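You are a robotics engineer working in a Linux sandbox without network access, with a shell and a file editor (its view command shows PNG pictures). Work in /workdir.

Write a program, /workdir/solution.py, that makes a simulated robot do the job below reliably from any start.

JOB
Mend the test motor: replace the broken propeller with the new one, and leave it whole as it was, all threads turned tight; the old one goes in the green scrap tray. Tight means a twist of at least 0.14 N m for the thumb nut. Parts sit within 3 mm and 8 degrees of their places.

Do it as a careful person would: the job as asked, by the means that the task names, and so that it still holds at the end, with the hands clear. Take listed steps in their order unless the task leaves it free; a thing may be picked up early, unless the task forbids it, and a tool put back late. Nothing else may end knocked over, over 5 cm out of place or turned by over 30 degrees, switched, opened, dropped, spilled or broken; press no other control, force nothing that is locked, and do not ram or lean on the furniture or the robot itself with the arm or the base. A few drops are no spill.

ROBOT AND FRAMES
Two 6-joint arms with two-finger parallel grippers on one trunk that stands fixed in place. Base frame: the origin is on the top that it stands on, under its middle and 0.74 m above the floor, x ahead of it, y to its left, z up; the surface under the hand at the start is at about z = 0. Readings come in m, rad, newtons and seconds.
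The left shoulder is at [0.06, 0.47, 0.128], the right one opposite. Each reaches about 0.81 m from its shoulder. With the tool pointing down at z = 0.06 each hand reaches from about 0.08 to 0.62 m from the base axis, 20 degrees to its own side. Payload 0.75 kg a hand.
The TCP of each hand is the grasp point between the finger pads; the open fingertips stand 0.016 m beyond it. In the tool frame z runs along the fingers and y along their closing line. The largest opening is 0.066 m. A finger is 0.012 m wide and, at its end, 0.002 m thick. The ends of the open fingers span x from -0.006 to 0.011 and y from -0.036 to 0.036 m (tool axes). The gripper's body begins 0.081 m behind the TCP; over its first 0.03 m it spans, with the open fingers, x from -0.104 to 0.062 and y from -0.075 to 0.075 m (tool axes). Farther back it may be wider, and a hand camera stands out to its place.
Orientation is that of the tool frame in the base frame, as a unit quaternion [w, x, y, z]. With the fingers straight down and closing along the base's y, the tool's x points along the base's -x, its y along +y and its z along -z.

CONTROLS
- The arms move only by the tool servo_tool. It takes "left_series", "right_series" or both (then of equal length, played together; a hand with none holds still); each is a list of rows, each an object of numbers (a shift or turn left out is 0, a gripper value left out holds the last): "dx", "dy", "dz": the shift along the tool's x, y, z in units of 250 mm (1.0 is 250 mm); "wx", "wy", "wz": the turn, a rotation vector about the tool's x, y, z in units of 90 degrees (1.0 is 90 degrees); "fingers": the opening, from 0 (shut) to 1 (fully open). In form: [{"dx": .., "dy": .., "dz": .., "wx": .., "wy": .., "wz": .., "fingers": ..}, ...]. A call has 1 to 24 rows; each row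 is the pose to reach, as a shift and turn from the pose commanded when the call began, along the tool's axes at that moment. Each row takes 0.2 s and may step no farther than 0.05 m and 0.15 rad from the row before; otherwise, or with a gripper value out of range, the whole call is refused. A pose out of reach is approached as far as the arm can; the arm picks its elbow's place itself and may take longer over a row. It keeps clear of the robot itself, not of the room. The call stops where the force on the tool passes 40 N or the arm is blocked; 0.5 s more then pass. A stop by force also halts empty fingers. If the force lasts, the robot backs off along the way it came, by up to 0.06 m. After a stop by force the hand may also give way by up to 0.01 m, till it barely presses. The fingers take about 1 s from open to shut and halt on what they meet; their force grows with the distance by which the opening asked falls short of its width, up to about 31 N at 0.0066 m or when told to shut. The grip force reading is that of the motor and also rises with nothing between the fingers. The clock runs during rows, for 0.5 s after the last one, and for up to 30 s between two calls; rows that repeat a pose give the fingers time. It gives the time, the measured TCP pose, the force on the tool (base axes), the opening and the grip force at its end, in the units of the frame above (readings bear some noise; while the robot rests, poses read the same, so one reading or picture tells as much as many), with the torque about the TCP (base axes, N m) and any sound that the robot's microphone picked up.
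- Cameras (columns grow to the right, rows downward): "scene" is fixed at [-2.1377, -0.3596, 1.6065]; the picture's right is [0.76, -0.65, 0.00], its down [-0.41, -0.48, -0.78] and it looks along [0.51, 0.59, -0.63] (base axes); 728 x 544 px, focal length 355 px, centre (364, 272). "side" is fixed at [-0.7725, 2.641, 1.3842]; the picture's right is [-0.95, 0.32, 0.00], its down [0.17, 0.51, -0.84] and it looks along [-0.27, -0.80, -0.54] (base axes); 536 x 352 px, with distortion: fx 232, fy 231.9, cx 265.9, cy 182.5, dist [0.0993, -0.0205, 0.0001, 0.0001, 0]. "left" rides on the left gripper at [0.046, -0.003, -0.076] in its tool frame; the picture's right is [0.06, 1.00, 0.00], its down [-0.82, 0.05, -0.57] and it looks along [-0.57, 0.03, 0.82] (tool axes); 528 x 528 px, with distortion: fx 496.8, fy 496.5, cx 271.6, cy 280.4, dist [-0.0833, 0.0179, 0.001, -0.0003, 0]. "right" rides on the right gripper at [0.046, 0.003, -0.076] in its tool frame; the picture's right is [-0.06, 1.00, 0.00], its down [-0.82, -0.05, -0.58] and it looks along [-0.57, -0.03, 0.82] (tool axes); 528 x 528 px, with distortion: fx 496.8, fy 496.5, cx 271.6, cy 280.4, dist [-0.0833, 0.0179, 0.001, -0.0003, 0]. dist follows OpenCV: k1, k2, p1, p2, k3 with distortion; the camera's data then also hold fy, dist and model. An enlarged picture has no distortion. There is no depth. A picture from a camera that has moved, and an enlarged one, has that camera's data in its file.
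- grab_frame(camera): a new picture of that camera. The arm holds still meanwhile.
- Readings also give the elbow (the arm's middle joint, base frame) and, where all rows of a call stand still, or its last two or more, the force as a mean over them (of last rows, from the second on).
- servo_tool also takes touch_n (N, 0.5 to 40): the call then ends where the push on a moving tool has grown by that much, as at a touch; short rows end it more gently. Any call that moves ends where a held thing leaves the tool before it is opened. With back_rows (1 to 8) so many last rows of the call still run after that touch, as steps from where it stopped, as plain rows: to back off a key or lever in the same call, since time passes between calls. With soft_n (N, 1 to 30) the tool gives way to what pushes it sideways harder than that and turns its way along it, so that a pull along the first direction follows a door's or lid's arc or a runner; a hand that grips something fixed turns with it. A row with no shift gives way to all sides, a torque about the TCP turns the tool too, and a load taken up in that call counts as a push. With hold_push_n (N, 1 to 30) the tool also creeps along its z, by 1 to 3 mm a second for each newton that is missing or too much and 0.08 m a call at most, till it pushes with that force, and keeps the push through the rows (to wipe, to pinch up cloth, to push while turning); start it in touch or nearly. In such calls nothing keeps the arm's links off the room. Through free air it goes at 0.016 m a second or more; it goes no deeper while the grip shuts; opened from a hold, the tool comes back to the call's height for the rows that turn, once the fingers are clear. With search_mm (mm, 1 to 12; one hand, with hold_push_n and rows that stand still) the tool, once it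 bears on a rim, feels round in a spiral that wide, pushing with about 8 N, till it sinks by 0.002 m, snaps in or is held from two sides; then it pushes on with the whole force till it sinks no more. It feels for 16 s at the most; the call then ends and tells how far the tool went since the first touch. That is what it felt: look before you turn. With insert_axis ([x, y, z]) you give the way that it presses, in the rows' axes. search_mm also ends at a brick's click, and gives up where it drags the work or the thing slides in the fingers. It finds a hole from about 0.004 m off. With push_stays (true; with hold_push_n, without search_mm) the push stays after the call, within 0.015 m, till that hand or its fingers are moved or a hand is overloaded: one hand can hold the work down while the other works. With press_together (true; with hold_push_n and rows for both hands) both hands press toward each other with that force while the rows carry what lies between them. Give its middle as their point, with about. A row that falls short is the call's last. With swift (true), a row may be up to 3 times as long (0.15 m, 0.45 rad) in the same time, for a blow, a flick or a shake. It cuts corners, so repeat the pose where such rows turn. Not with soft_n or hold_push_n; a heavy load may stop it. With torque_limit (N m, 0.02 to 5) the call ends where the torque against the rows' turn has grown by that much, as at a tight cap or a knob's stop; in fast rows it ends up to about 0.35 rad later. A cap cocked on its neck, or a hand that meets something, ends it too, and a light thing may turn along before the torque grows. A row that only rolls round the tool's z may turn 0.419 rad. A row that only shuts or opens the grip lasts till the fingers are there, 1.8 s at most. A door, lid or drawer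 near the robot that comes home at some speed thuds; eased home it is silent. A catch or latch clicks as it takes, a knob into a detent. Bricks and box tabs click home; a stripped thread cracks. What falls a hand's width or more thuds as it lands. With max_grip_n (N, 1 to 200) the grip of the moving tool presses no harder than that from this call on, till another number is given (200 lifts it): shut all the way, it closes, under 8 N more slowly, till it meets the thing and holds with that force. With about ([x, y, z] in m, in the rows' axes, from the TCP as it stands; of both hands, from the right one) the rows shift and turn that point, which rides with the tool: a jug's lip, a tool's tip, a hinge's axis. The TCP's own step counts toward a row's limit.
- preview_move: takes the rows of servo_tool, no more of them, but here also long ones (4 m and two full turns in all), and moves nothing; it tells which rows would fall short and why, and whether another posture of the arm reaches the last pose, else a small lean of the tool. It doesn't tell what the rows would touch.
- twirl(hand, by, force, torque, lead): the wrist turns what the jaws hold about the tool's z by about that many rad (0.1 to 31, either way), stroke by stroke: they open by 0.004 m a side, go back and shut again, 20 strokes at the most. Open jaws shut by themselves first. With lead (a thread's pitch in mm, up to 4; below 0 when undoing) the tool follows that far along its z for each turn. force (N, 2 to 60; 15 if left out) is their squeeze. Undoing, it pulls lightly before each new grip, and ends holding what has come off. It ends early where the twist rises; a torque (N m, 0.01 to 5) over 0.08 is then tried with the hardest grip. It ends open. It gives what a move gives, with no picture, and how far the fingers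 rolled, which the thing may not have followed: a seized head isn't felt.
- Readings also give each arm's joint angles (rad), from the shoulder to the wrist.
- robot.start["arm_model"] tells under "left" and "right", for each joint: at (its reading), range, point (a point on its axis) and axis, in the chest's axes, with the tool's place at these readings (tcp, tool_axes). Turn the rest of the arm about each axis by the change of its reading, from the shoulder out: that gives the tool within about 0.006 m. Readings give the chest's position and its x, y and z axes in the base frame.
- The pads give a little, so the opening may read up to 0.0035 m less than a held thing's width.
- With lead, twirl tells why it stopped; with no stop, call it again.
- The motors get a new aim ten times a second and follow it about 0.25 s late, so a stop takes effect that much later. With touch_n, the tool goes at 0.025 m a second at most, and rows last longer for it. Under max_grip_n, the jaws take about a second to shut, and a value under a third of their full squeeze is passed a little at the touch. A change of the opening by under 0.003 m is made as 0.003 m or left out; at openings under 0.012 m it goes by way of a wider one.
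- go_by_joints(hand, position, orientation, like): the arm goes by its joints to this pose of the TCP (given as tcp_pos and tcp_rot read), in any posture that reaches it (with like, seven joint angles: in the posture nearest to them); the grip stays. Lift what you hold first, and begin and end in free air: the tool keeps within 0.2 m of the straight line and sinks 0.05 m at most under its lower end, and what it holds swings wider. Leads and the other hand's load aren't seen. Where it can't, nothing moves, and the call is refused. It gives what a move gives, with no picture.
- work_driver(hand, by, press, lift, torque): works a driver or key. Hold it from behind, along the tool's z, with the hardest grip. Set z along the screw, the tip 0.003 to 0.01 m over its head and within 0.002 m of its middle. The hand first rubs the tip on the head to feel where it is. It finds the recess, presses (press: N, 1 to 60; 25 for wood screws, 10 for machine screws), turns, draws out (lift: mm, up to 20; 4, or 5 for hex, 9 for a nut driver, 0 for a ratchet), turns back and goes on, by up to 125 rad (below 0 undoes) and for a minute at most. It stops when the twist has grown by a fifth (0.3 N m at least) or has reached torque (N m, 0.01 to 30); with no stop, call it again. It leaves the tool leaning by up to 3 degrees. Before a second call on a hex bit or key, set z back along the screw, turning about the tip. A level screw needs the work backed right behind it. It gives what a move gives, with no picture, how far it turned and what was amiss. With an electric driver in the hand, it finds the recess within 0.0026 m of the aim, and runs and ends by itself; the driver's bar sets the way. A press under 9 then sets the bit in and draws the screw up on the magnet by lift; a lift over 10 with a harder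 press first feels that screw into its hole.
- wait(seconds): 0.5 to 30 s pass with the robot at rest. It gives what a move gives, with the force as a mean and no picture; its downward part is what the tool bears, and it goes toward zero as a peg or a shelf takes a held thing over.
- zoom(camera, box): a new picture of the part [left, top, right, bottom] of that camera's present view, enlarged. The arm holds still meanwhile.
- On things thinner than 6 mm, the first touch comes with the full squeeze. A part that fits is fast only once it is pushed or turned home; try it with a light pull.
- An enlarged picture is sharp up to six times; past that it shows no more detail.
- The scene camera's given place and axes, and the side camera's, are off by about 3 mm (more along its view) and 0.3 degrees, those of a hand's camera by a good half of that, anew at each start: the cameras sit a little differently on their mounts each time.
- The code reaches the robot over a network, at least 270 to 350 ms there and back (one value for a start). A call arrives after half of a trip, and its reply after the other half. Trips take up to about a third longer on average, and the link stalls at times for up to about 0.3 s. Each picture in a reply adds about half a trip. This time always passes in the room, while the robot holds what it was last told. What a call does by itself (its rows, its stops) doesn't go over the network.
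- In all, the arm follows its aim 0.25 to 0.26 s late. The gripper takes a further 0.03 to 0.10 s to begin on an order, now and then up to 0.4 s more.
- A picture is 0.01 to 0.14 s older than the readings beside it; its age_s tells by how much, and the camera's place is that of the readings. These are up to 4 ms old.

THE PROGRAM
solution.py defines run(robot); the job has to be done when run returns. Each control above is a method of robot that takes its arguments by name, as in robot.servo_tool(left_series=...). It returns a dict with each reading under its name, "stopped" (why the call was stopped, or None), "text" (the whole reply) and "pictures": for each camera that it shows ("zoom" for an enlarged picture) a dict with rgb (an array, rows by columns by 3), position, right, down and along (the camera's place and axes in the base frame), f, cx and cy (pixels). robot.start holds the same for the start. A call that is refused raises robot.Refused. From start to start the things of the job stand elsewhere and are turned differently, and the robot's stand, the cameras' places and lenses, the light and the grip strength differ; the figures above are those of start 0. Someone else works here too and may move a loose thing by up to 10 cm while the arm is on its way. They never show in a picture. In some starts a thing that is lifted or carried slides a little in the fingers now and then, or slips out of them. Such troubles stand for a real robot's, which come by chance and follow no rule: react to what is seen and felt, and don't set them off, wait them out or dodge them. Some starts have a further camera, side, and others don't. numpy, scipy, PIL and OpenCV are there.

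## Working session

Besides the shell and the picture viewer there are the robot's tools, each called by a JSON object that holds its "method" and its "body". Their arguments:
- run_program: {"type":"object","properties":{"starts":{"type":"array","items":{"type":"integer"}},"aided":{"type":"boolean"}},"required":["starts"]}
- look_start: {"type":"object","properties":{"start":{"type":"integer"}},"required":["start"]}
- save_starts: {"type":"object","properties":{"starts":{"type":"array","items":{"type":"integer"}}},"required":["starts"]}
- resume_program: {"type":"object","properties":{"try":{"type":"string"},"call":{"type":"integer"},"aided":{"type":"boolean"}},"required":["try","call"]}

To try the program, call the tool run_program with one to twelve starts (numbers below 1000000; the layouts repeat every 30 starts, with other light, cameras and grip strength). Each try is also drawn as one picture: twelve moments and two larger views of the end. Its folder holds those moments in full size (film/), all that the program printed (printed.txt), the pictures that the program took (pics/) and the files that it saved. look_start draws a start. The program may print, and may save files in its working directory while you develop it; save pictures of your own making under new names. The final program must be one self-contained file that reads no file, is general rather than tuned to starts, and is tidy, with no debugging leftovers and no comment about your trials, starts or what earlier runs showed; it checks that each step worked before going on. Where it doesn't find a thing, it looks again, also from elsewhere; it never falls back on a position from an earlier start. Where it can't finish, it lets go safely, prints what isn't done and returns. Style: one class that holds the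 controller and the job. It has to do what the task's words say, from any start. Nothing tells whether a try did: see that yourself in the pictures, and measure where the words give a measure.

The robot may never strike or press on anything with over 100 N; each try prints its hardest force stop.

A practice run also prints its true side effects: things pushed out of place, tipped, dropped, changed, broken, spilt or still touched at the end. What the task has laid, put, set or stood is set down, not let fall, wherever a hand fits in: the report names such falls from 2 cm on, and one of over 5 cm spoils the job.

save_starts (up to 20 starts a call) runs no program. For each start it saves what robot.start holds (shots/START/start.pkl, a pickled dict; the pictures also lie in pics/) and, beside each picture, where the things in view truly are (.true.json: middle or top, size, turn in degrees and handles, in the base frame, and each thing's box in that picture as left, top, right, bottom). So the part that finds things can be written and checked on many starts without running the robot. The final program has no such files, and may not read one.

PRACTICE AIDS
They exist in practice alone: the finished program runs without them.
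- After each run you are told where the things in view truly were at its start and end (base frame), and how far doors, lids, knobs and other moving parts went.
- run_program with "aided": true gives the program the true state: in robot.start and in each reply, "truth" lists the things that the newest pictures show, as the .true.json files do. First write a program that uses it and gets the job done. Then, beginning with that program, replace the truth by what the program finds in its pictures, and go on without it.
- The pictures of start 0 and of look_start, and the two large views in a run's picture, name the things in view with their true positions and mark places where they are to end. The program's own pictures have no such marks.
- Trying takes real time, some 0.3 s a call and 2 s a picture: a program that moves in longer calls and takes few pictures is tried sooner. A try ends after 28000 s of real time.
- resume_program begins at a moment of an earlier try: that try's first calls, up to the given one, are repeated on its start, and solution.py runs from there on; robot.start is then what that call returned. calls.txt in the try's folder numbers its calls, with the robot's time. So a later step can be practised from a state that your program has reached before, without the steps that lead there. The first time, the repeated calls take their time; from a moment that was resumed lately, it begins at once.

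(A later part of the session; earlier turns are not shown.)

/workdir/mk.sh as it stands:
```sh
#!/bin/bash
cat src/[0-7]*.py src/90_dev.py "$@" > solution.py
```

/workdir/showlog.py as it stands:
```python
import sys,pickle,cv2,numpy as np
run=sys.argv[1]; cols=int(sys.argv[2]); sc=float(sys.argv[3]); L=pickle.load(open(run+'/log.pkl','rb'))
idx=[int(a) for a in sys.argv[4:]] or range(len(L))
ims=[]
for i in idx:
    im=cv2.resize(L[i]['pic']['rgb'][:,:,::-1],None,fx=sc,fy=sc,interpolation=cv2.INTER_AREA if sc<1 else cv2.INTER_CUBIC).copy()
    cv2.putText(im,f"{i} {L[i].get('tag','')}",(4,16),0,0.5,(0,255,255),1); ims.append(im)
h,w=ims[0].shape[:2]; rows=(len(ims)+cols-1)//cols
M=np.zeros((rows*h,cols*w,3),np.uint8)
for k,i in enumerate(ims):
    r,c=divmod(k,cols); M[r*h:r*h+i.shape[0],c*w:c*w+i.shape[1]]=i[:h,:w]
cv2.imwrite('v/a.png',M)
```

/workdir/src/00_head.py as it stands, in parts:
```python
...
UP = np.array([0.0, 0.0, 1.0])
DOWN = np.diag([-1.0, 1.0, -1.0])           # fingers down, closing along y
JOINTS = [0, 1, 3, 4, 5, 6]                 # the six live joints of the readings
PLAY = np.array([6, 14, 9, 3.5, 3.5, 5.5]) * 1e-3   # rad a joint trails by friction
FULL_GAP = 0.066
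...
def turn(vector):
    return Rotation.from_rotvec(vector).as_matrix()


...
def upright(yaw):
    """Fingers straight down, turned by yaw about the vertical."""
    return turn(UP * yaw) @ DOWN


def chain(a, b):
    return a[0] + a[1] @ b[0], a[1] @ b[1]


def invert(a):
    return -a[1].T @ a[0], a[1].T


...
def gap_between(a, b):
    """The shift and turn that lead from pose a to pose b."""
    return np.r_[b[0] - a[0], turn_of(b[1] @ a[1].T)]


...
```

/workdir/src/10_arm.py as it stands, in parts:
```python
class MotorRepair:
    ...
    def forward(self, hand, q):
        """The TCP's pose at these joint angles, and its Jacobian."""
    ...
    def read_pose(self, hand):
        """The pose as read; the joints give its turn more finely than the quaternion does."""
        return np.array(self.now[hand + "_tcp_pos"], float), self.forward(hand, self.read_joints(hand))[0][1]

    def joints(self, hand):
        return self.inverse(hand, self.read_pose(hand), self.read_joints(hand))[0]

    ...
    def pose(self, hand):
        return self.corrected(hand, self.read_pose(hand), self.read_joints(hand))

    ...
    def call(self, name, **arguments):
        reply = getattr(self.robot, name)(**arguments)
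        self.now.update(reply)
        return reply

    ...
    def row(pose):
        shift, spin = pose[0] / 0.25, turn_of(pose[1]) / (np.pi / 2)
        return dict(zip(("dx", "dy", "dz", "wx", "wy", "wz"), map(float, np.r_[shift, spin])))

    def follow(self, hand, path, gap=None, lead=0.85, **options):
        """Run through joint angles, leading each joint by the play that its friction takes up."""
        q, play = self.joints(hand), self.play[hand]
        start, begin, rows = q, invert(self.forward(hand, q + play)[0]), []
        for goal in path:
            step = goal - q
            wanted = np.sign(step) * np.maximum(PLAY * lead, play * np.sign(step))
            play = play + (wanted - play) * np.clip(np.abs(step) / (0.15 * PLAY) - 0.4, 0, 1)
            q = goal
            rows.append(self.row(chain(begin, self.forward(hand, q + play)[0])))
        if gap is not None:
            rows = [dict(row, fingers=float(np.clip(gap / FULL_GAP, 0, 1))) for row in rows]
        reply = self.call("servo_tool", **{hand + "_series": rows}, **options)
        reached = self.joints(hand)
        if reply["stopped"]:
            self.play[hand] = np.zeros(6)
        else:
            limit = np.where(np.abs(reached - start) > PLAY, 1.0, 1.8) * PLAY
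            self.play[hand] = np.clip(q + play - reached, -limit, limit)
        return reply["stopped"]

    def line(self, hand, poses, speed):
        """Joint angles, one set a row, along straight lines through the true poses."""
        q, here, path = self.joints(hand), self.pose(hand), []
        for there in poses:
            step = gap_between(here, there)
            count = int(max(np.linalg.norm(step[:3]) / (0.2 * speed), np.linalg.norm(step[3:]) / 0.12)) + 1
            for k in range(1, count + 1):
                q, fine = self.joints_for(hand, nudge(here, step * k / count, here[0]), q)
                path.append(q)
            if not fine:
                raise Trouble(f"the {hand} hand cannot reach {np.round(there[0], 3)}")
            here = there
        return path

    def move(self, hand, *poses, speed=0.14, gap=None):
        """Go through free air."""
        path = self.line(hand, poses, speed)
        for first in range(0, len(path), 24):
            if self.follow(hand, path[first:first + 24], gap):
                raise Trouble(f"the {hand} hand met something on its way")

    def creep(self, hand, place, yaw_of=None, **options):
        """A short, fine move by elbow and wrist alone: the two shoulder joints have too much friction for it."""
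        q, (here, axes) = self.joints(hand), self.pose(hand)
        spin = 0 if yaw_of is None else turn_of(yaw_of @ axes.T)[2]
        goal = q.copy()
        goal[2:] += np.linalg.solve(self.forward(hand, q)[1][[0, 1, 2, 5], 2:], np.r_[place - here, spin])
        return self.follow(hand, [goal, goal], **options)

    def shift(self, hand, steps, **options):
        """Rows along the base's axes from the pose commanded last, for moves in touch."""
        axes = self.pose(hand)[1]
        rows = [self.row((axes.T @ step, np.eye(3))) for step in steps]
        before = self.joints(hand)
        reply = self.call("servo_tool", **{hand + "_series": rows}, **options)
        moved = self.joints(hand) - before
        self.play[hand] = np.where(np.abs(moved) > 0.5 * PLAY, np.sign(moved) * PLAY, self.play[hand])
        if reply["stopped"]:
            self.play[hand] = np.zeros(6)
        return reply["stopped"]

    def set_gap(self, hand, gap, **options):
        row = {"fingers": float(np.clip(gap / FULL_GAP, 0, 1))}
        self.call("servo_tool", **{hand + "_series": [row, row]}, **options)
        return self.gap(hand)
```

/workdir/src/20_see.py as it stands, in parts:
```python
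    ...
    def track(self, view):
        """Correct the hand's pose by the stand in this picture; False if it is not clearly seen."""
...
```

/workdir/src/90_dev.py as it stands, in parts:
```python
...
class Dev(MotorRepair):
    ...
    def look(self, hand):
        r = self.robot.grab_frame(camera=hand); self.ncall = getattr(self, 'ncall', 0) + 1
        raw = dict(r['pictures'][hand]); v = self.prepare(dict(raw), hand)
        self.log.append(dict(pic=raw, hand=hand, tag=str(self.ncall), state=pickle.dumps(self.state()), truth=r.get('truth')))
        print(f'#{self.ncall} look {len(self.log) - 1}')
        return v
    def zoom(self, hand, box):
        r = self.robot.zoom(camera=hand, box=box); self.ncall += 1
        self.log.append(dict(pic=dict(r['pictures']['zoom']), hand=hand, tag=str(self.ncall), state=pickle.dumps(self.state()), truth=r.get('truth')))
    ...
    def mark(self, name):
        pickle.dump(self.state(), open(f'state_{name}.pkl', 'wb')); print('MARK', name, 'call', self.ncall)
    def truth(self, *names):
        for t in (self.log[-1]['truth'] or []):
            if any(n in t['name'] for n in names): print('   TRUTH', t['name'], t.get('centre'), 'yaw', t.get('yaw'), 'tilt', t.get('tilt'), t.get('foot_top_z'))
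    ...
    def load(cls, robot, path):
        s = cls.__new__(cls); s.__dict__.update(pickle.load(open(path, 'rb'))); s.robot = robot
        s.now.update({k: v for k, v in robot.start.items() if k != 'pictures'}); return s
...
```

```bash
cd /workdir && python3 - <<'EOF'
s=open('src/00_head.py').read()
s=s.replace("PLAY = np.array([6, 14, 9, 3.5, 3.5, 5.5]) * 1e-3   # rad a joint trails by friction","PLAY = np.array([4.5, 11, 2.5, 2.3, 1, 5]) * 1e-3   # rad by which friction makes a joint trail")
open('src/00_head.py','w').write(s)
s=open('src/10_arm.py').read()
a=s.index('    def follow(');b=s.index('    def line(')
s=s[:a]+'''    def follow(self, hand, path, gap=None, **options):
        """Run through joint angles, leading each joint by the play that its friction takes up."""
        q, play = self.joints(hand), self.play[hand]
        begin, rows = invert(self.forward(hand, q + play)[0]), []
        for goal in path:
            share = np.clip(np.abs(goal - q) / (0.15 * PLAY) - 0.4, 0, 1)
            play, q = play + (np.sign(goal - q) * PLAY - play) * share, goal
            rows.append(self.row(chain(begin, self.forward(hand, q + play)[0])))
        if gap is not None:
            rows = [dict(row, fingers=float(np.clip(gap / FULL_GAP, 0, 1))) for row in rows]
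        stopped = self.call("servo_tool", **{hand + "_series": rows}, **options)["stopped"]
        self.play[hand] = np.zeros(6) if stopped else play
        return stopped

'''+s[b:]
a=s.index('    def creep(');b=s.index('    def shift(')
s=s[:a]+'''    def settle(self, hand, pose, sideways=0.001, upward=0.0015, tries=8):
        """Work the hand up to a pose close by. Elbow and wrist do the fine part: they have little friction."""
        for attempt in range(tries + 1):
            miss = gap_between(self.pose(hand), pose)
            tilted = np.hypot(*miss[3:5]) > 0.022
            if np.hypot(*miss[:2]) < sideways and abs(miss[2]) < upward and abs(miss[5]) < 0.02 and not tilted:
                return True
            if attempt == tries:
                return False
            if tilted or np.hypot(*miss[:2]) > 0.004 or abs(miss[2]) > 0.008:
                path = self.line(hand, [pose], 0.05)
            else:
                q = self.joints(hand)
                q[2:] += 0.7 * np.linalg.solve(self.forward(hand, q)[1][[0, 1, 2, 5], 2:], miss[[0, 1, 2, 5]])
                path = [q]
            self.follow(hand, path + path[-1:])

'''+s[b:]
s=s.replace('''        self.play[hand] = np.where(np.abs(moved) > 0.5 * PLAY, np.sign(moved) * PLAY, self.play[hand])''','''        self.play[hand] = np.where(np.abs(moved) > 0.004, np.sign(moved) * PLAY, self.play[hand])''')
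open('src/10_arm.py','w').write(s)
EOF
cat > x6.py <<'EOF'
def park(j,h,P,R,z,name,gap=0.05):
    j.move(h,(P+[0,0,0.17],R),(P+[0,0,z+0.015],R)); j.look(h)
    j.shift(h,[-UP*.004*i for i in range(1,9)],touch_n=6); j.look(h); j.truth(name)
    j.set_gap(h,gap); j.look(h); j.truth(name)
    j.move(h,(j.pose(h)[0]+[0,0,0.02],R),speed=.05); j.look(h)
    j.move(h,(P+[-0.02,0,0.07],R),gap=.066); j.look(h)
    j.move(h,(P+[-0.04,0,0.19],R)); j.look(h)
def experiment(robot):
    j=Dev.load(robot,'/workdir/runs/013_start0/state_h.pkl'); h='right'; S=j.stand
    j.move(h,(S+[-0.08,0,0.19],DOWN)); j.track(j.look(h))
    park(j,h,np.array([0.19,-0.04,0]),DOWN,0.019,'nut')
    j.move(h,(S+[-0.03,0,0.19],DOWN),(S+[0.0025,0,0.175],DOWN)); j.track(j.look(h))
    j.move(h,(S+[0.0025,0,0.15],DOWN),speed=.05,gap=0.046); j.track(j.look(h))
    j.settle(h,(S+[0.0025,0,0.143],DOWN)); j.track(j.look(h))
    j.set_gap(h,0); j.track(j.look(h))
    j.shift(h,[UP*.005*i for i in range(1,10)]); j.on_shaft=['old']; j.track(j.look(h)); j.truth('washer','broken')
    j.move(h,(S+[-0.08,0,0.19],DOWN)); j.track(j.look(h))
    park(j,h,np.array([0.135,-0.04,0]),DOWN,0.018,'washer')
    j.mark('i')
    R=upright(-np.pi/2)
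    j.move(h,(S+[-0.03,0,0.19],DOWN)); j.track(j.look(h))
    j.move(h,(S+[0,0.03,0.18],R)); j.track(j.look(h))
    j.move(h,(S+[0,-0.0025,0.175],R)); j.track(j.look(h))
    j.move(h,(S+[0,-0.0025,0.14],R),speed=.05,gap=0.046); j.track(j.look(h))
    j.settle(h,(S+[0,-0.0025,0.1325],R)); j.track(j.look(h))
    j.set_gap(h,0); j.track(j.look(h))
    j.mark('j')
    j.shift(h,[UP*.005*i for i in range(1,12)]); j.on_shaft=[]; j.track(j.look(h)); j.truth('plate','broken')
    j.mark('k')
EOF
./mk.sh x6.py
```

```text
(no output)
```

{"method": "resume_program", "body": {"try": "013_start0", "call": 126, "aided": true}}

```text
start 0: the program ran to its end; ended at 249 s after 42 calls; force stops 0; side effects: none; picture: runs/015_start0/film.png
truly, at the start (base frame, m): drive plate middle [0.39, -0.04, 0.111], turned -90.0 degrees; new propeller middle [0.262, -0.224, 0.03], turned 34.0 degrees; spinner cone middle [0.39, -0.04, 0.154], turned -90.0 degrees; broken propeller middle [0.39, -0.033, 0.119], turned -90.0 degrees; scrap top [0.35, 0.19, 0.004], turned -90.0 degrees; peg block middle [0.262, -0.224, 0.016], turned 34.0 degrees; green scrap tray middle [0.35, 0.19, 0.018], turned -90.0 degrees; motor test stand middle [0.39, -0.04, 0.079], turned -90.0 degrees; receiver pack middle [0.32, 0.36, 0.015], turned -86.0 degrees; leaflet middle [0.609, -0.009, 0.133], turned -92.0 degrees; radio receiver middle [0.44, 0.36, 0.01], turned -93.0 degrees
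truly, at the end (base frame, m): drive plate middle [0.39, -0.04, 0.111], turned -89.0 degrees; new propeller middle [0.262, -0.224, 0.03], turned 34.0 degrees; spinner cone middle [0.193, -0.098, 0.026], turned -89.0 degrees; broken propeller middle [0.39, -0.033, 0.119], turned -89.0 degrees; scrap top [0.35, 0.19, 0.004], turned -90.0 degrees; motor test stand middle [0.39, -0.04, 0.079], turned -90.0 degrees; leaflet middle [0.609, -0.009, 0.133], turned -92.0 degrees; peg block middle [0.262, -0.224, 0.016], turned 34.0 degrees; receiver pack middle [0.32, 0.36, 0.015], turned -86.0 degrees; green scrap tray middle [0.35, 0.19, 0.018], turned -90.0 degrees; clamp bar middle [0.26, 0.49, 0.022], turned -90.0 degrees; radio receiver middle [0.44, 0.36, 0.01], turned -93.0 degrees; small parts board middle [0.26, 0.572, 0.012], turned -90.0 degrees; radio bay middle [0.42, 0.57, 0.041], turned -90.0 degrees
7.3, 10.2, 3.3] Tz=-0.05 gap=45.8 gf=0.0 j7=0.888 
#148 look 9
   track 81 85 [ 0.71 -0.17 -0.14 -0.01  0.27  0.22]
#149 [226] servo r2  p=[  1.6   0.  144.5] r=[-0.4  1.2  0.4] F=[2.2, 3.0, -0.1] Tz=-0.02 gap=24.5 gf=31.2 j7=0.888 
#150 look 10
   track 84 87 [-0.05 -0.05  0.31  0.03 -0.   -0.05]
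#151 [230] servo r9  p=[ -0.1  -2.2 198.7] r=[0.2 0.4 0.6] F=[-1.9, -3.6, 0.2] Tz=0.03 gap=24.5 gf=30.8 j7=0.887 
#152 look 11
   track 59 63 [-0.32  1.18  0.33 -0.02 -0.3  -0.27]
   TRUTH prop washer [0.39, -0.042, 0.183] yaw -151.0 tilt 1 [0.179, 0.187]
   TRUTH broken propeller [0.39, -0.033, 0.119] yaw -89.0 tilt 0 [0.113, 0.125]
#153 [232] servo r3  p=[-80.6   4.4 192.2] r=[ 0.3 -0.1  0.3] F=[4.4, 7.6, 2.5] Tz=0.06 gap=24.5 gf=30.8 j7=1.019 
#154 look 12
   track 45 75 [ 0.72 -0.69  0.63  0.1   0.42  0.35]
#155 [235] servo r12  p=[-223.5    0.7  174.4] r=[-0.1 -0.7 -0. ] F=[1.8, 7.0, 1.8] Tz=0.08 gap=24.5 gf=31.3 j7=1.319 
#156 look 13
#157 [238] servo r8 {'touch_n': 6} p=[-223.4   -0.6  148.4] r=[ 0.8 -0.9 -0.2] F=[0.5, 3.1, 0.4] Tz=0.06 gap=24.5 gf=30.7 j7=1.323 
#158 look 14
   TRUTH prop washer [0.166, -0.04, 0.132] yaw -152.0 tilt 3 [0.128, 0.136]
#159 [240] servo r2  p=[-223.5   -0.8  148. ] r=[ 0.6 -0.8 -0.2] F=[-0.1, 0.9, -0.1] Tz=-0.02 gap=50.4 gf=0.1 j7=1.323 heard: thud
#160 look 15
   TRUTH prop washer [0.167, -0.033, 0.004] yaw -122.0 tilt 0 [0.0, 0.007]
#161 [242] servo r2  p=[-222.5   -2.6  165.2] r=[-0.3  0.1 -0. ] F=[-1.3, -4.2, -3.0] Tz=-0.07 gap=50.4 gf=0.1 j7=1.309 
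#162 look 16
#163 [244] servo r4  p=[-224.4    0.5  158.9] r=[ 0.7 -0.  -0. ] F=[0.7, 2.0, 2.2] Tz=0.1 gap=66.0 gf=0.0 j7=1.314 
#164 look 17
#165 [245] servo r3  p=[-225.1    0.4  157.6] r=[ 0.7 -0.  -0. ] F=[0.8, 1.9, 1.6] Tz=0.09 gap=66.0 gf=0.1 j7=1.316 
#166 look 18
MARK i call 166
#167 [248] servo r8  p=[-28.1  -3.3 174.4] r=[-1.7  1.1 -0.7] F=[-5.7, -7.7, -2.5] Tz=-0.07 gap=66.0 gf=0.0 j7=0.953 
#168 look 19
   track 106 107 [ 0.25 -0.14 -0.6  -0.06  0.17 -0.01]
Traceback (most recent call last):
  File "solution.py", line 572, in run
    experiment(robot)
    ~~~~~~~~~~^^^^^^^
  File "solution.py", line 597, in experiment
    j.move(h,(S+[0,0.03,0.18],R)); j.track(j.look(h))
    ~~~~~~^^^^^^^^^^^^^^^^^^^^^^^
  File "solution.py", line 240, in move
    path = self.line(hand, poses, speed)
  File "solution.py", line 234, in line
    raise Trouble(f"the {hand} hand cannot reach {np.round(there[0], 3)}")
<run_path>.Trouble: the right hand cannot reach [ 0.38 -0.01  0.18]
```

```bash
cd /workdir && cat runs/015_start0/printed.txt | cut -c1-150 | grep -v look;  python3 showlog.py runs/015_start0 6 0.5
```

```text
#127 [200] servo r3  p=[-78.9   0.3 193.8] r=[ 0.2 -0.7 -0.9] F=[4.6, 8.0, 1.3] Tz=0.04 gap=24.7 gf=31.6 j7=1.037 
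   track 27 77 [ 0.95  1.84 -0.09 -0.27  0.05  0.3 ]
#129 [204] servo r10  p=[-193.5   -0.7   35.2] r=[-0.2 -0.4  0.2] F=[-0.3, 1.0, 0.9] Tz=-0.04 gap=24.7 gf=30.9 j7=1.241 
#131 [206] servo r8 {'touch_n': 6} p=[-193.     1.4   17.8] r=[-0.2 -0.4  0.3] F=[-0.9, -2.1, -0.2] Tz=0.01 gap=24.7 gf=30.7 j7=1.239 stopped in row 7
   TRUTH thumb nut [0.197, -0.038, 0.006] yaw -110.0 tilt 0 [0.0, 0.012]
#133 [208] servo r2  p=[-192.7    1.8   17.8] r=[-0.1 -0.5  0.3] F=[0.5, 1.1, 0.3] Tz=0.01 gap=49.9 gf=0.0 j7=1.239 
   TRUTH thumb nut [0.197, -0.038, 0.006] yaw -110.0 tilt 0 [0.0, 0.012]
#135 [210] servo r2  p=[-193.9   -0.7   34.1] r=[-0.7  0.2  0. ] F=[-0.7, -0.4, -4.1] Tz=0.0 gap=49.9 gf=0.0 j7=1.236 
#137 [212] servo r2  p=[-213.4    3.    70.4] r=[ 0.1  0.1 -0.3] F=[-0.3, 1.4, -2.3] Tz=0.07 gap=65.8 gf=0.1 j7=1.285 
#139 [214] servo r5  p=[-225.3    1.8  139.9] r=[ 0.2 -0.  -0.2] F=[-0.2, 0.2, -2.0] Tz=0.09 gap=65.8 gf=0.0 j7=1.309 
#141 [218] servo r10  p=[  2.9   1.3 173.2] r=[ 0.2  0.3 -0.1] F=[-6.2, -6.9, -4.1] Tz=-0.04 gap=65.8 gf=0.1 j7=0.892 
   track 60 65 [-0.58  0.04 -0.48  0.05 -0.21 -0.06]
#143 [220] servo r3  p=[  3.4   2.4 150.4] r=[0.1 0.3 0.2] F=[7.7, 9.8, 2.0] Tz=-0.03 gap=45.8 gf=0.1 j7=0.885 
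   track 77 78 [-0.01 -0.41 -0.22 -0.    0.08  0.13]
#145 [222] servo r2  p=[  2.7   1.1 146.1] r=[-0.2  0.6  0.3] F=[7.1, 8.9, 2.2] Tz=0.05 gap=45.8 gf=0.0 j7=0.885 
#146 [223] servo r2  p=[  3.4  -0.9 143.1] r=[-0.8  0.5 -0.2] F=[3.4, 4.3, -0.4] Tz=0.07 gap=45.8 gf=0.0 j7=0.892 
#147 [224] servo r2  p=[  2.7  -0.5 143.3] r=[-0.7  0.7  0.1] F=[7.3, 10.2, 3.3] Tz=-0.05 gap=45.8 gf=0.0 j7=0.888 
   track 81 85 [ 0.71 -0.17 -0.14 -0.01  0.27  0.22]
#149 [226] servo r2  p=[  1.6   0.  144.5] r=[-0.4  1.2  0.4] F=[2.2, 3.0, -0.1] Tz=-0.02 gap=24.5 gf=31.2 j7=0.888 
   track 84 87 [-0.05 -0.05  0.31  0.03 -0.   -0.05]
#151 [230] servo r9  p=[ -0.1  -2.2 198.7] r=[0.2 0.4 0.6] F=[-1.9, -3.6, 0.2] Tz=0.03 gap=24.5 gf=30.8 j7=0.887 
   track 59 63 [-0.32  1.18  0.33 -0.02 -0.3  -0.27]
   TRUTH prop washer [0.39, -0.042, 0.183] yaw -151.0 tilt 1 [0.179, 0.187]
   TRUTH broken propeller [0.39, -0.033, 0.119] yaw -89.0 tilt 0 [0.113, 0.125]
#153 [232] servo r3  p=[-80.6   4.4 192.2] r=[ 0.3 -0.1  0.3] F=[4.4, 7.6, 2.5] Tz=0.06 gap=24.5 gf=30.8 j7=1.019 
   track 45 75 [ 0.72 -0.69  0.63  0.1   0.42  0.35]
#155 [235] servo r12  p=[-223.5    0.7  174.4] r=[-0.1 -0.7 -0. ] F=[1.8, 7.0, 1.8] Tz=0.08 gap=24.5 gf=31.3 j7=1.319 
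#157 [238] servo r8 {'touch_n': 6} p=[-223.4   -0.6  148.4] r=[ 0.8 -0.9 -0.2] F=[0.5, 3.1, 0.4] Tz=0.06 gap=24.5 gf=30.7 j7=1.323 
   TRUTH prop washer [0.166, -0.04, 0.132] yaw -152.0 tilt 3 [0.128, 0.136]
#159 [240] servo r2  p=[-223.5   -0.8  148. ] r=[ 0.6 -0.8 -0.2] F=[-0.1, 0.9, -0.1] Tz=-0.02 gap=50.4 gf=0.1 j7=1.323 heard: thud
   TRUTH prop washer [0.167, -0.033, 0.004] yaw -122.0 tilt 0 [0.0, 0.007]
#161 [242] servo r2  p=[-222.5   -2.6  165.2] r=[-0.3  0.1 -0. ] F=[-1.3, -4.2, -3.0] Tz=-0.07 gap=50.4 gf=0.1 j7=1.309 
#163 [244] servo r4  p=[-224.4    0.5  158.9] r=[ 0.7 -0.  -0. ] F=[0.7, 2.0, 2.2] Tz=0.1 gap=66.0 gf=0.0 j7=1.314 
#165 [245] servo r3  p=[-225.1    0.4  157.6] r=[ 0.7 -0.  -0. ] F=[0.8, 1.9, 1.6] Tz=0.09 gap=66.0 gf=0.1 j7=1.316 
MARK i call 166
#167 [248] servo r8  p=[-28.1  -3.3 174.4] r=[-1.7  1.1 -0.7] F=[-5.7, -7.7, -2.5] Tz=-0.07 gap=66.0 gf=0.0 j7=0.953 
   track 106 107 [ 0.25 -0.14 -0.6  -0.06  0.17 -0.01]
Traceback (most recent call last):
  File "solution.py", line 572, in run
    experiment(robot)
    ~~~~~~~~~~^^^^^^^
  File "solution.py", line 597, in experiment
  File "solution.py", line 240, in move
    path = self.line(hand, poses, speed)
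  File "solution.py", line 234, in line
    raise Trouble(f"the {hand} hand cannot reach {np.round(there[0], 3)}")
<run_path>.Trouble: the right hand cannot reach [ 0.38 -0.01  0.18]
```

View /workdir/v/a.png

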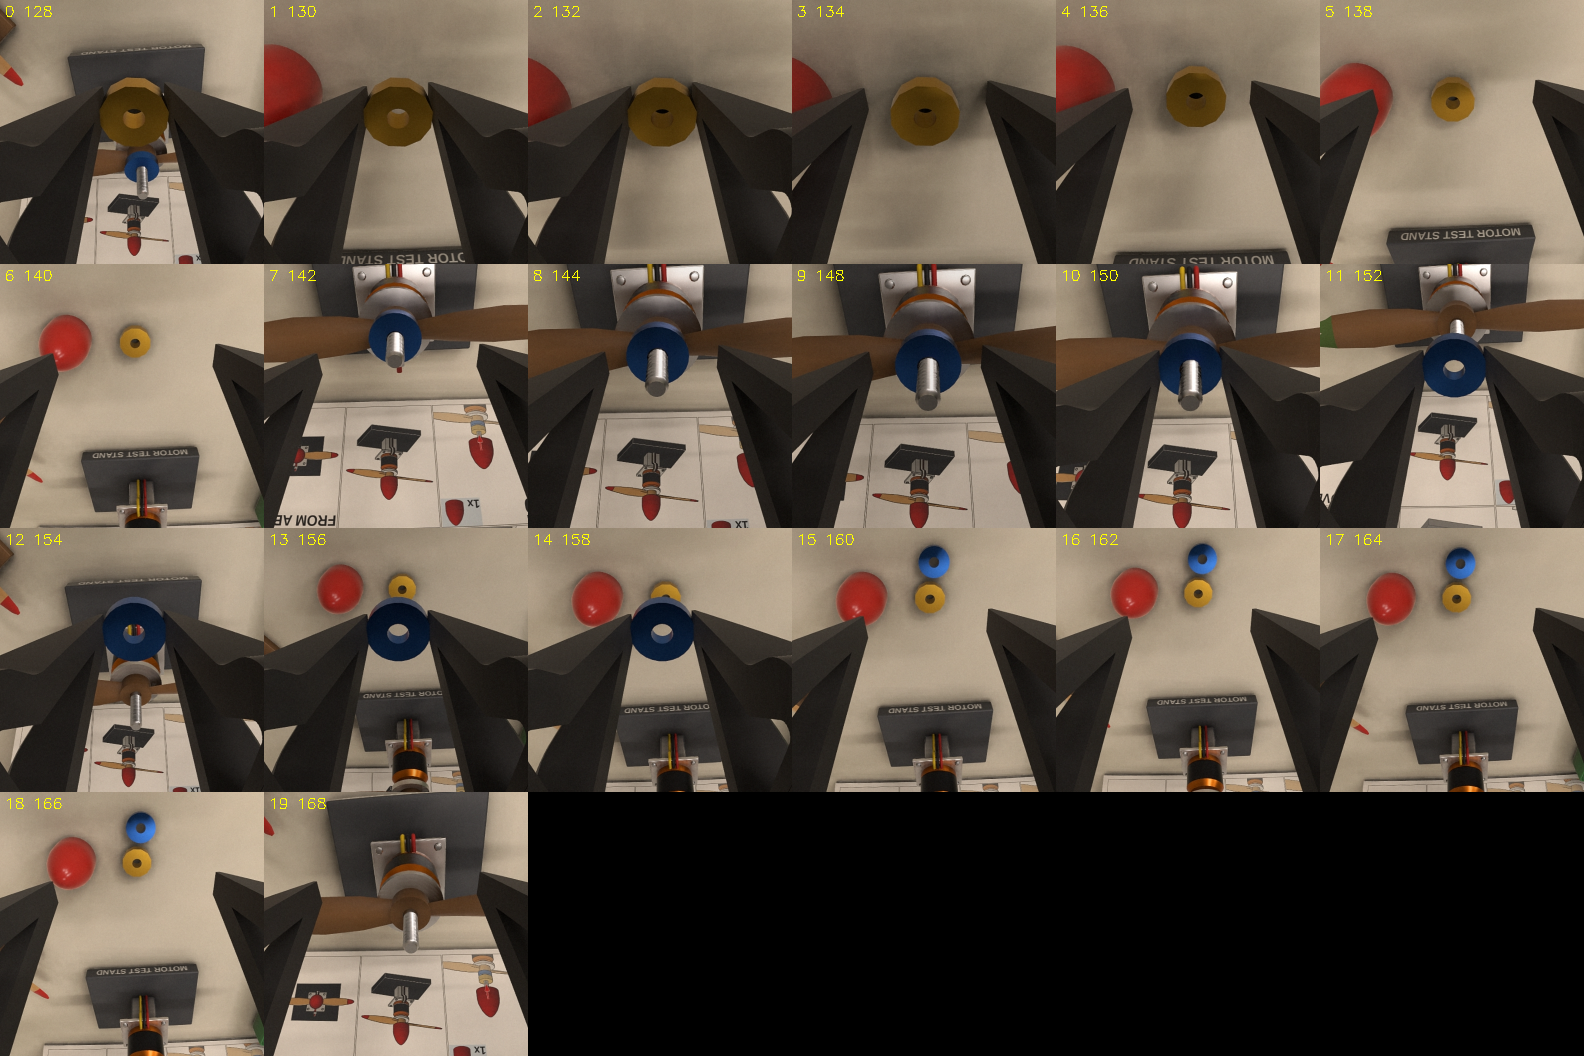

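```bash
cd /workdir && cat > x7.py <<'EOF'
def experiment(robot):
    j=Dev(robot); h='right'
    j.move('left',(np.array([0.25,0.3,0.28]),DOWN))
    j.move(h,(np.array([0.24,-0.1,0.25]),DOWN))
    first=True
    for yaw in (0,-90,90):
      for z in (0.19,0.1,0.02):
        for y in (-0.25,-0.18,-0.11,-0.04,0.04):
            here=j.read_pose(h); R=upright(np.radians(yaw))
            xs=np.arange(0.24,0.05,-0.01)
            rows=[j.row(chain(invert(here),(np.array([x,y,z]),R))) for x in xs]
            r=robot.preview_move(right_series=rows)
            t=r['text']
            if first: print(r.keys()); first=False
            print(yaw,z,y,t[:230].replace('\n',' | '))
    j.move(h,(np.array([0.28,-0.2,0.25]),upright(1.0)),(np.array([0.28,-0.2,0.25]),upright(2.2)),(np.array([0.28,-0.2,0.25]),turn(UP*2.6)@turn([0,-.4,0])@DOWN)); j.look(h)
    j.zoom('scene',[470,160,700,340])
EOF
./mk.sh x7.py
```

```text
(no output)
```

{"method": "run_program", "body": {"starts": [0], "aided": true}}

```text
start 0: the program ran to its end; ended at 28 s after 51 calls; force stops 0; side effects: none; picture: runs/016_start0/film.png
truly, at the start (base frame, m): drive plate middle [0.39, -0.04, 0.111], turned -90.0 degrees; new propeller middle [0.262, -0.224, 0.03], turned 34.0 degrees; spinner cone middle [0.39, -0.04, 0.154], turned -90.0 degrees; broken propeller middle [0.39, -0.033, 0.119], turned -90.0 degrees; scrap top [0.35, 0.19, 0.004], turned -90.0 degrees; peg block middle [0.262, -0.224, 0.016], turned 34.0 degrees; green scrap tray middle [0.35, 0.19, 0.018], turned -90.0 degrees; motor test stand middle [0.39, -0.04, 0.079], turned -90.0 degrees; receiver pack middle [0.32, 0.36, 0.015], turned -86.0 degrees; leaflet middle [0.609, -0.009, 0.133],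 turned -92.0 degrees; radio receiver middle [0.44, 0.36, 0.01], turned -93.0 degrees
truly, at the end (base frame, m): drive plate middle [0.39, -0.04, 0.111], turned -90.0 degrees; new propeller middle [0.262, -0.224, 0.03], turned 34.0 degrees; spinner cone middle [0.39, -0.04, 0.154], turned -90.0 degrees; broken propeller middle [0.39, -0.033, 0.119], turned -90.0 degrees; scrap top [0.35, 0.19, 0.004], turned -90.0 degrees; peg block middle [0.262, -0.224, 0.016], turned 34.0 degrees; receiver pack middle [0.32, 0.36, 0.015], turned -86.0 degrees; motor test stand middle [0.39, -0.04, 0.079], turned -90.0 degrees; green scrap tray middle [0.35, 0.19, 0.018], turned -90.0 degrees; clamp bar middle [0.26, 0.49, 0.022], turned -90.0 degrees; radio receiver middle [0.44, 0.36, 0.01], turned -93.0 degrees; small parts board middle [0.26, 0.572, 0.012], turned -90.0 degrees; leaflet middle [0.609, -0.009, 0.133], turned -92.0 degrees; radio bay middle [0.42, 0.57, 0.041], turned -90.0 degrees
would meet the robot's body; short by 0.007 m and 0.0 rad; no clear posture reaches the last pose from here; it does with the tool turned by [0.0, 0.524, 0.0
90 0.1 -0.18 right hand would fall short: row 13, 14, 15, 16, 17, 18, 19 (row 13: the arm would meet the robot's body; short by 0.014 m and 0.0 rad; no clear posture reaches the last pose from here; it does with the tool turned by [0.0, 0.524,
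90 0.1 -0.11 right hand would fall short: row 11, 12, 13, 14, 15, 16, 17, 18, 19 (row 11: the arm would meet the robot's body; short by 0.009 m and 0.0 rad; no clear posture reaches the last pose from here; it does with the tool turned by [0.0
90 0.1 -0.04 right hand would fall short: row 9, 10, 11, 12, 13, 14, 15, 16, 17, 18, 19 (row 9: the arm would meet the robot's body; short by 0.006 m and 0.0 rad; no clear posture reaches the last pose from here)
90 0.1 0.04 right hand would fall short: row 7, 8, 9, 10, 11, 12, 13, 14, 15, 16, 17, 18, 19 (row 7: the arm would meet the robot's body; short by 0.005 m and 0.0 rad; no clear posture reaches the last pose from here)
90 0.02 -0.25 right hand would fall short: row 14, 15, 16, 17, 18, 19 (row 14: the arm would meet the robot's body; short by 0.007 m and 0.0 rad; no clear posture reaches the last pose from here; it does with the tool turned by [0.0, 0.524, 0.0
90 0.02 -0.18 right hand would fall short: row 13, 14, 15, 16, 17, 18, 19 (row 13: the arm would meet the robot's body; short by 0.013 m and 0.0 rad; no clear posture reaches the last pose from here; it does with the tool turned by [0.0, 0.524,
90 0.02 -0.11 right hand would fall short: row 11, 12, 13, 14, 15, 16, 17, 18, 19 (row 11: the arm would meet the robot's body; short by 0.008 m and 0.0 rad; no clear posture reaches the last pose from here; it does with the tool turned by [0.0
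90 0.02 -0.04 right hand would fall short: row 9, 10, 11, 12, 13, 14, 15, 16, 17, 18, 19 (row 9: the arm would meet the robot's body; short by 0.006 m and 0.0 rad; no clear posture reaches the last pose from here)
90 0.02 0.04 right hand would fall short: row 7, 8, 9, 10, 11, 12, 13, 14, 15, 16, 17, 18, 19 (row 7: the arm would meet the robot's body; short by 0.005 m and 0.0 rad; no clear posture reaches the last pose from here)
#3 [26] servo r24  p=[ 277.3 -197.3  250. ] r=[ 23.3  -7.1 142.6] F=[-2.9, -1.6, -3.0] Tz=-0.08 gap=66.0 gf=0.1 j7=-1.772 
#4 [27] servo r1  p=[ 280.7 -200.8  249. ] r=[ 29.8  -8.  146.1] F=[-4.3, -1.8, -1.6] Tz=-0.11 gap=66.0 gf=0.0 j7=-1.887 
#5 look 0
```

```bash
cd /workdir && cat runs/016_start0/printed.txt | cut -c1-250; python3 -c "
import pickle,cv2,numpy as np
L=pickle.load(open('runs/016_start0/log.pkl','rb'))
a=L[0]['pic']['rgb'][::-1,::-1,::-1]; b=L[1]['pic']['rgb'][:,:,::-1]; b=cv2.resize(b,(int(b.shape[1]*528/b.shape[0]),528))
cv2.imwrite('v/a.png',np.hstack([a,b]))"
```

```text
#1 [2] servo l8  p=[249.2 301.  281.2] r=[-0.5 -0.2  0. ] F=[2.3, -3.4, 2.5] Tz=0.05 gap=66.0 gf=0.0 j7=0.724 
#2 [4] servo r5  p=[ 242.9 -103.   246.1] r=[-0.5  0.   0.1] F=[-1.6, -4.7, -2.6] Tz=0.09 gap=66.0 gf=0.0 j7=1.108 
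dict_keys(['stopped', 'text', 'right hand would fall short', 'truth', 'pictures'])
0 0.19 -0.25 right hand would fall short: row 14, 15, 16, 17, 18, 19 (row 14: the arm would meet the robot's body; short by 0.009 m and 0.0 rad; no clear posture reaches the last pose from here; it does with the tool turned by [0.0, 0.524, 0.0
0 0.19 -0.18 right hand would fall short: row 12, 13, 14, 15, 16, 17, 18, 19 (row 12: the arm would meet the robot's body; short by 0.004 m and 0.0 rad; no clear posture reaches the last pose from here; it does with the tool turned by [0.0, 0.
0 0.19 -0.11 right hand would fall short: row 11, 12, 13, 14, 15, 16, 17, 18, 19 (row 11: the arm would meet the robot's body; short by 0.01 m and 0.0 rad; no clear posture reaches the last pose from here; it does with the tool turned by [0.0,
0 0.19 -0.04 right hand would fall short: row 9, 10, 11, 12, 13, 14, 15, 16, 17, 18, 19 (row 9: the arm would meet the robot's body; short by 0.006 m and 0.0 rad; no clear posture reaches the last pose from here)
0 0.19 0.04 right hand would fall short: row 7, 8, 9, 10, 11, 12, 13, 14, 15, 16, 17, 18, 19 (row 7: the arm would meet the robot's body; short by 0.005 m and 0.0 rad; no clear posture reaches the last pose from here)
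0 0.1 -0.25 right hand would fall short: row 14, 15, 16, 17, 18, 19 (row 14: the arm would meet the robot's body; short by 0.008 m and 0.0 rad; no clear posture reaches the last pose from here; it does with the tool turned by [0.0, 0.524, 0.0
0 0.1 -0.18 right hand would fall short: row 12, 13, 14, 15, 16, 17, 18, 19 (row 12: the arm would meet the robot's body; short by 0.004 m and 0.0 rad; no clear posture reaches the last pose from here; it does with the tool turned by [0.0, 0.
0 0.1 -0.11 right hand would fall short: row 11, 12, 13, 14, 15, 16, 17, 18, 19 (row 11: the arm would meet the robot's body; short by 0.01 m and 0.0 rad; no clear posture reaches the last pose from here; it does with the tool turned by [0.0,
0 0.1 -0.04 right hand would fall short: row 9, 10, 11, 12, 13, 14, 15, 16, 17, 18, 19 (row 9: the arm would meet the robot's body; short by 0.005 m and 0.0 rad; no clear posture reaches the last pose from here)
0 0.1 0.04 right hand would fall short: row 7, 8, 9, 10, 11, 12, 13, 14, 15, 16, 17, 18, 19 (row 7: the arm would meet the robot's body; short by 0.004 m and 0.0 rad; no clear posture reaches the last pose from here)
0 0.02 -0.25 right hand would fall short: row 14, 15, 16, 17, 18, 19 (row 14: the arm would meet the robot's body; short by 0.008 m and 0.0 rad; no clear posture reaches the last pose from here; it does with the tool turned by [0.0, 0.524, 0.0
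0 0.02 -0.18 right hand would fall short: row 13, 14, 15, 16, 17, 18, 19 (row 13: the arm would meet the robot's body; short by 0.013 m and 0.0 rad; no clear posture reaches the last pose from here; it does with the tool turned by [0.0, 0.524,
0 0.02 -0.11 right hand would fall short: row 11, 12, 13, 14, 15, 16, 17, 18, 19 (row 11: the arm would meet the robot's body; short by 0.009 m and 0.0 rad; no clear posture reaches the last pose from here; it does with the tool turned by [0.0
0 0.02 -0.04 right hand would fall short: row 9, 10, 11, 12, 13, 14, 15, 16, 17, 18, 19 (row 9: the arm would meet the robot's body; short by 0.005 m and 0.0 rad; no clear posture reaches the last pose from here)
0 0.02 0.04 right hand would fall short: row 8, 9, 10, 11, 12, 13, 14, 15, 16, 17, 18, 19 (row 8: the arm would meet the robot's body; short by 0.013 m and 0.0 rad; no clear posture reaches the last pose from here)
-90 0.19 -0.25 right hand would fall short: row 14, 15, 16, 17, 18, 19 (row 14: the arm would meet the robot's body; short by 0.009 m and 0.0 rad; no clear posture reaches the last pose from here; it does with the tool turned by [0.0, 0.524, 0.0
-90 0.19 -0.18 right hand would fall short: row 12, 13, 14, 15, 16, 17, 18, 19 (row 12: the arm would meet the robot's body; short by 0.004 m and 0.0 rad; no clear posture reaches the last pose from here; it does with the tool turned by [0.0, 0.
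-90 0.19 -0.11 right hand would fall short: row 11, 12, 13, 14, 15, 16, 17, 18, 19 (row 11: the arm would meet the robot's body; short by 0.009 m and 0.0 rad; no clear posture reaches the last pose from here; it does with the tool turned by [0.0
-90 0.19 -0.04 right hand would fall short: row 9, 10, 11, 12, 13, 14, 15, 16, 17, 18, 19 (row 9: the arm would meet the robot's body; short by 0.008 m and 0.0 rad; no clear posture reaches the last pose from here)
-90 0.19 0.04 right hand would fall short: row 7, 8, 9, 10, 11, 12, 13, 14, 15, 16, 17, 18, 19 (row 7: the arm would meet the robot's body; short by 0.007 m and 0.0 rad; no clear posture reaches the last pose from here)
-90 0.1 -0.25 right hand would fall short: row 14, 15, 16, 17, 18, 19 (row 14: the arm would meet the robot's body; short by 0.007 m and 0.0 rad; no clear posture reaches the last pose from here; it does with the tool turned by [0.0, 0.524, 0.0
-90 0.1 -0.18 right hand would fall short: row 13, 14, 15, 16, 17, 18, 19 (row 13: the arm would meet the robot's body; short by 0.014 m and 0.0 rad; no clear posture reaches the last pose from here; it does with the tool turned by [0.0, 0.524,
-90 0.1 -0.11 right hand would fall short: row 11, 12, 13, 14, 15, 16, 17, 18, 19 (row 11: the arm would meet the robot's body; short by 0.009 m and 0.0 rad; no clear posture reaches the last pose from here; it does with the tool turned by [0.0
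-90 0.1 -0.04 right hand would fall short: row 9, 10, 11, 12, 13, 14, 15, 16, 17, 18, 19 (row 9: the arm would meet the robot's body; short by 0.006 m and 0.0 rad; no clear posture reaches the last pose from here)
-90 0.1 0.04 right hand would fall short: row 7, 8, 9, 10, 11, 12, 13, 14, 15, 16, 17, 18, 19 (row 7: the arm would meet the robot's body; short by 0.005 m and 0.0 rad; no clear posture reaches the last pose from here)
-90 0.02 -0.25 right hand would fall short: row 14, 15, 16, 17, 18, 19 (row 14: the arm would meet the robot's body; short by 0.007 m and 0.0 rad; no clear posture reaches the last pose from here; it does with the tool turned by [0.0, 0.524, 0.0
-90 0.02 -0.18 right hand would fall short: row 13, 14, 15, 16, 17, 18, 19 (row 13: the arm would meet the robot's body; short by 0.013 m and 0.0 rad; no clear posture reaches the last pose from here; it does with the tool turned by [0.0, 0.524,
-90 0.02 -0.11 right hand would fall short: row 11, 12, 13, 14, 15, 16, 17, 18, 19 (row 11: the arm would meet the robot's body; short by 0.008 m and 0.0 rad; no clear posture reaches the last pose from here; it does with the tool turned by [0.0
-90 0.02 -0.04 right hand would fall short: row 9, 10, 11, 12, 13, 14, 15, 16, 17, 18, 19 (row 9: the arm would meet the robot's body; short by 0.006 m and 0.0 rad; no clear posture reaches the last pose from here)
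-90 0.02 0.04 right hand would fall short: row 7, 8, 9, 10, 11, 12, 13, 14, 15, 16, 17, 18, 19 (row 7: the arm would meet the robot's body; short by 0.005 m and 0.0 rad; no clear posture reaches the last pose from here)
90 0.19 -0.25 right hand would fall short: row 14, 15, 16, 17, 18, 19 (row 14: the arm would meet the robot's body; short by 0.009 m and 0.0 rad; no clear posture reaches the last pose from here; it does with the tool turned by [0.0, 0.524, 0.0
90 0.19 -0.18 right hand would fall short: row 12, 13, 14, 15, 16, 17, 18, 19 (row 12: the arm would meet the robot's body; short by 0.004 m and 0.0 rad; no clear posture reaches the last pose from here; it does with the tool turned by [0.0, 0.
90 0.19 -0.11 right hand would fall short: row 11, 12, 13, 14, 15, 16, 17, 18, 19 (row 11: the arm would meet the robot's body; short by 0.009 m and 0.0 rad; no clear posture reaches the last pose from here; it does with the tool turned by [0.0
90 0.19 -0.04 right hand would fall short: row 9, 10, 11, 12, 13, 14, 15, 16, 17, 18, 19 (row 9: the arm would meet the robot's body; short by 0.008 m and 0.0 rad; no clear posture reaches the last pose from here)
90 0.19 0.04 right hand would fall short: row 7, 8, 9, 10, 11, 12, 13, 14, 15, 16, 17, 18, 19 (row 7: the arm would meet the robot's body; short by 0.007 m and 0.0 rad; no clear posture reaches the last pose from here)
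90 0.1 -0.25 right hand would fall short: row 14, 15, 16, 17, 18, 19 (row 14: the arm would meet the robot's body; short by 0.007 m and 0.0 rad; no clear posture reaches the last pose from here; it does with the tool turned by [0.0, 0.524, 0.0
90 0.1 -0.18 right hand would fall short: row 13, 14, 15, 16, 17, 18, 19 (row 13: the arm would meet the robot's body; short by 0.014 m and 0.0 rad; no clear posture reaches the last pose from here; it does with the tool turned by [0.0, 0.524,
90 0.1 -0.11 right hand would fall short: row 11, 12, 13, 14, 15, 16, 17, 18, 19 (row 11: the arm would meet the robot's body; short by 0.009 m and 0.0 rad; no clear posture reaches the last pose from here; it does with the tool turned by [0.0
90 0.1 -0.04 right hand would fall short: row 9, 10, 11, 12, 13, 14, 15, 16, 17, 18, 19 (row 9: the arm would meet the robot's body; short by 0.006 m and 0.0 rad; no clear posture reaches the last pose from here)
90 0.1 0.04 right hand would fall short: row 7, 8, 9, 10, 11, 12, 13, 14, 15, 16, 17, 18, 19 (row 7: the arm would meet the robot's body; short by 0.005 m and 0.0 rad; no clear posture reaches the last pose from here)
90 0.02 -0.25 right hand would fall short: row 14, 15, 16, 17, 18, 19 (row 14: the arm would meet the robot's body; short by 0.007 m and 0.0 rad; no clear posture reaches the last pose from here; it does with the tool turned by [0.0, 0.524, 0.0
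90 0.02 -0.18 right hand would fall short: row 13, 14, 15, 16, 17, 18, 19 (row 13: the arm would meet the robot's body; short by 0.013 m and 0.0 rad; no clear posture reaches the last pose from here; it does with the tool turned by [0.0, 0.524,
90 0.02 -0.11 right hand would fall short: row 11, 12, 13, 14, 15, 16, 17, 18, 19 (row 11: the arm would meet the robot's body; short by 0.008 m and 0.0 rad; no clear posture reaches the last pose from here; it does with the tool turned by [0.0
90 0.02 -0.04 right hand would fall short: row 9, 10, 11, 12, 13, 14, 15, 16, 17, 18, 19 (row 9: the arm would meet the robot's body; short by 0.006 m and 0.0 rad; no clear posture reaches the last pose from here)
90 0.02 0.04 right hand would fall short: row 7, 8, 9, 10, 11, 12, 13, 14, 15, 16, 17, 18, 19 (row 7: the arm would meet the robot's body; short by 0.005 m and 0.0 rad; no clear posture reaches the last pose from here)
#3 [26] servo r24  p=[ 277.3 -197.3  250. ] r=[ 23.3  -7.1 142.6] F=[-2.9, -1.6, -3.0] Tz=-0.08 gap=66.0 gf=0.1 j7=-1.772 
#4 [27] servo r1  p=[ 280.7 -200.8  249. ] r=[ 29.8  -8.  146.1] F=[-4.3, -1.8, -1.6] Tz=-0.11 gap=66.0 gf=0.0 j7=-1.887 
#5 look 0
```

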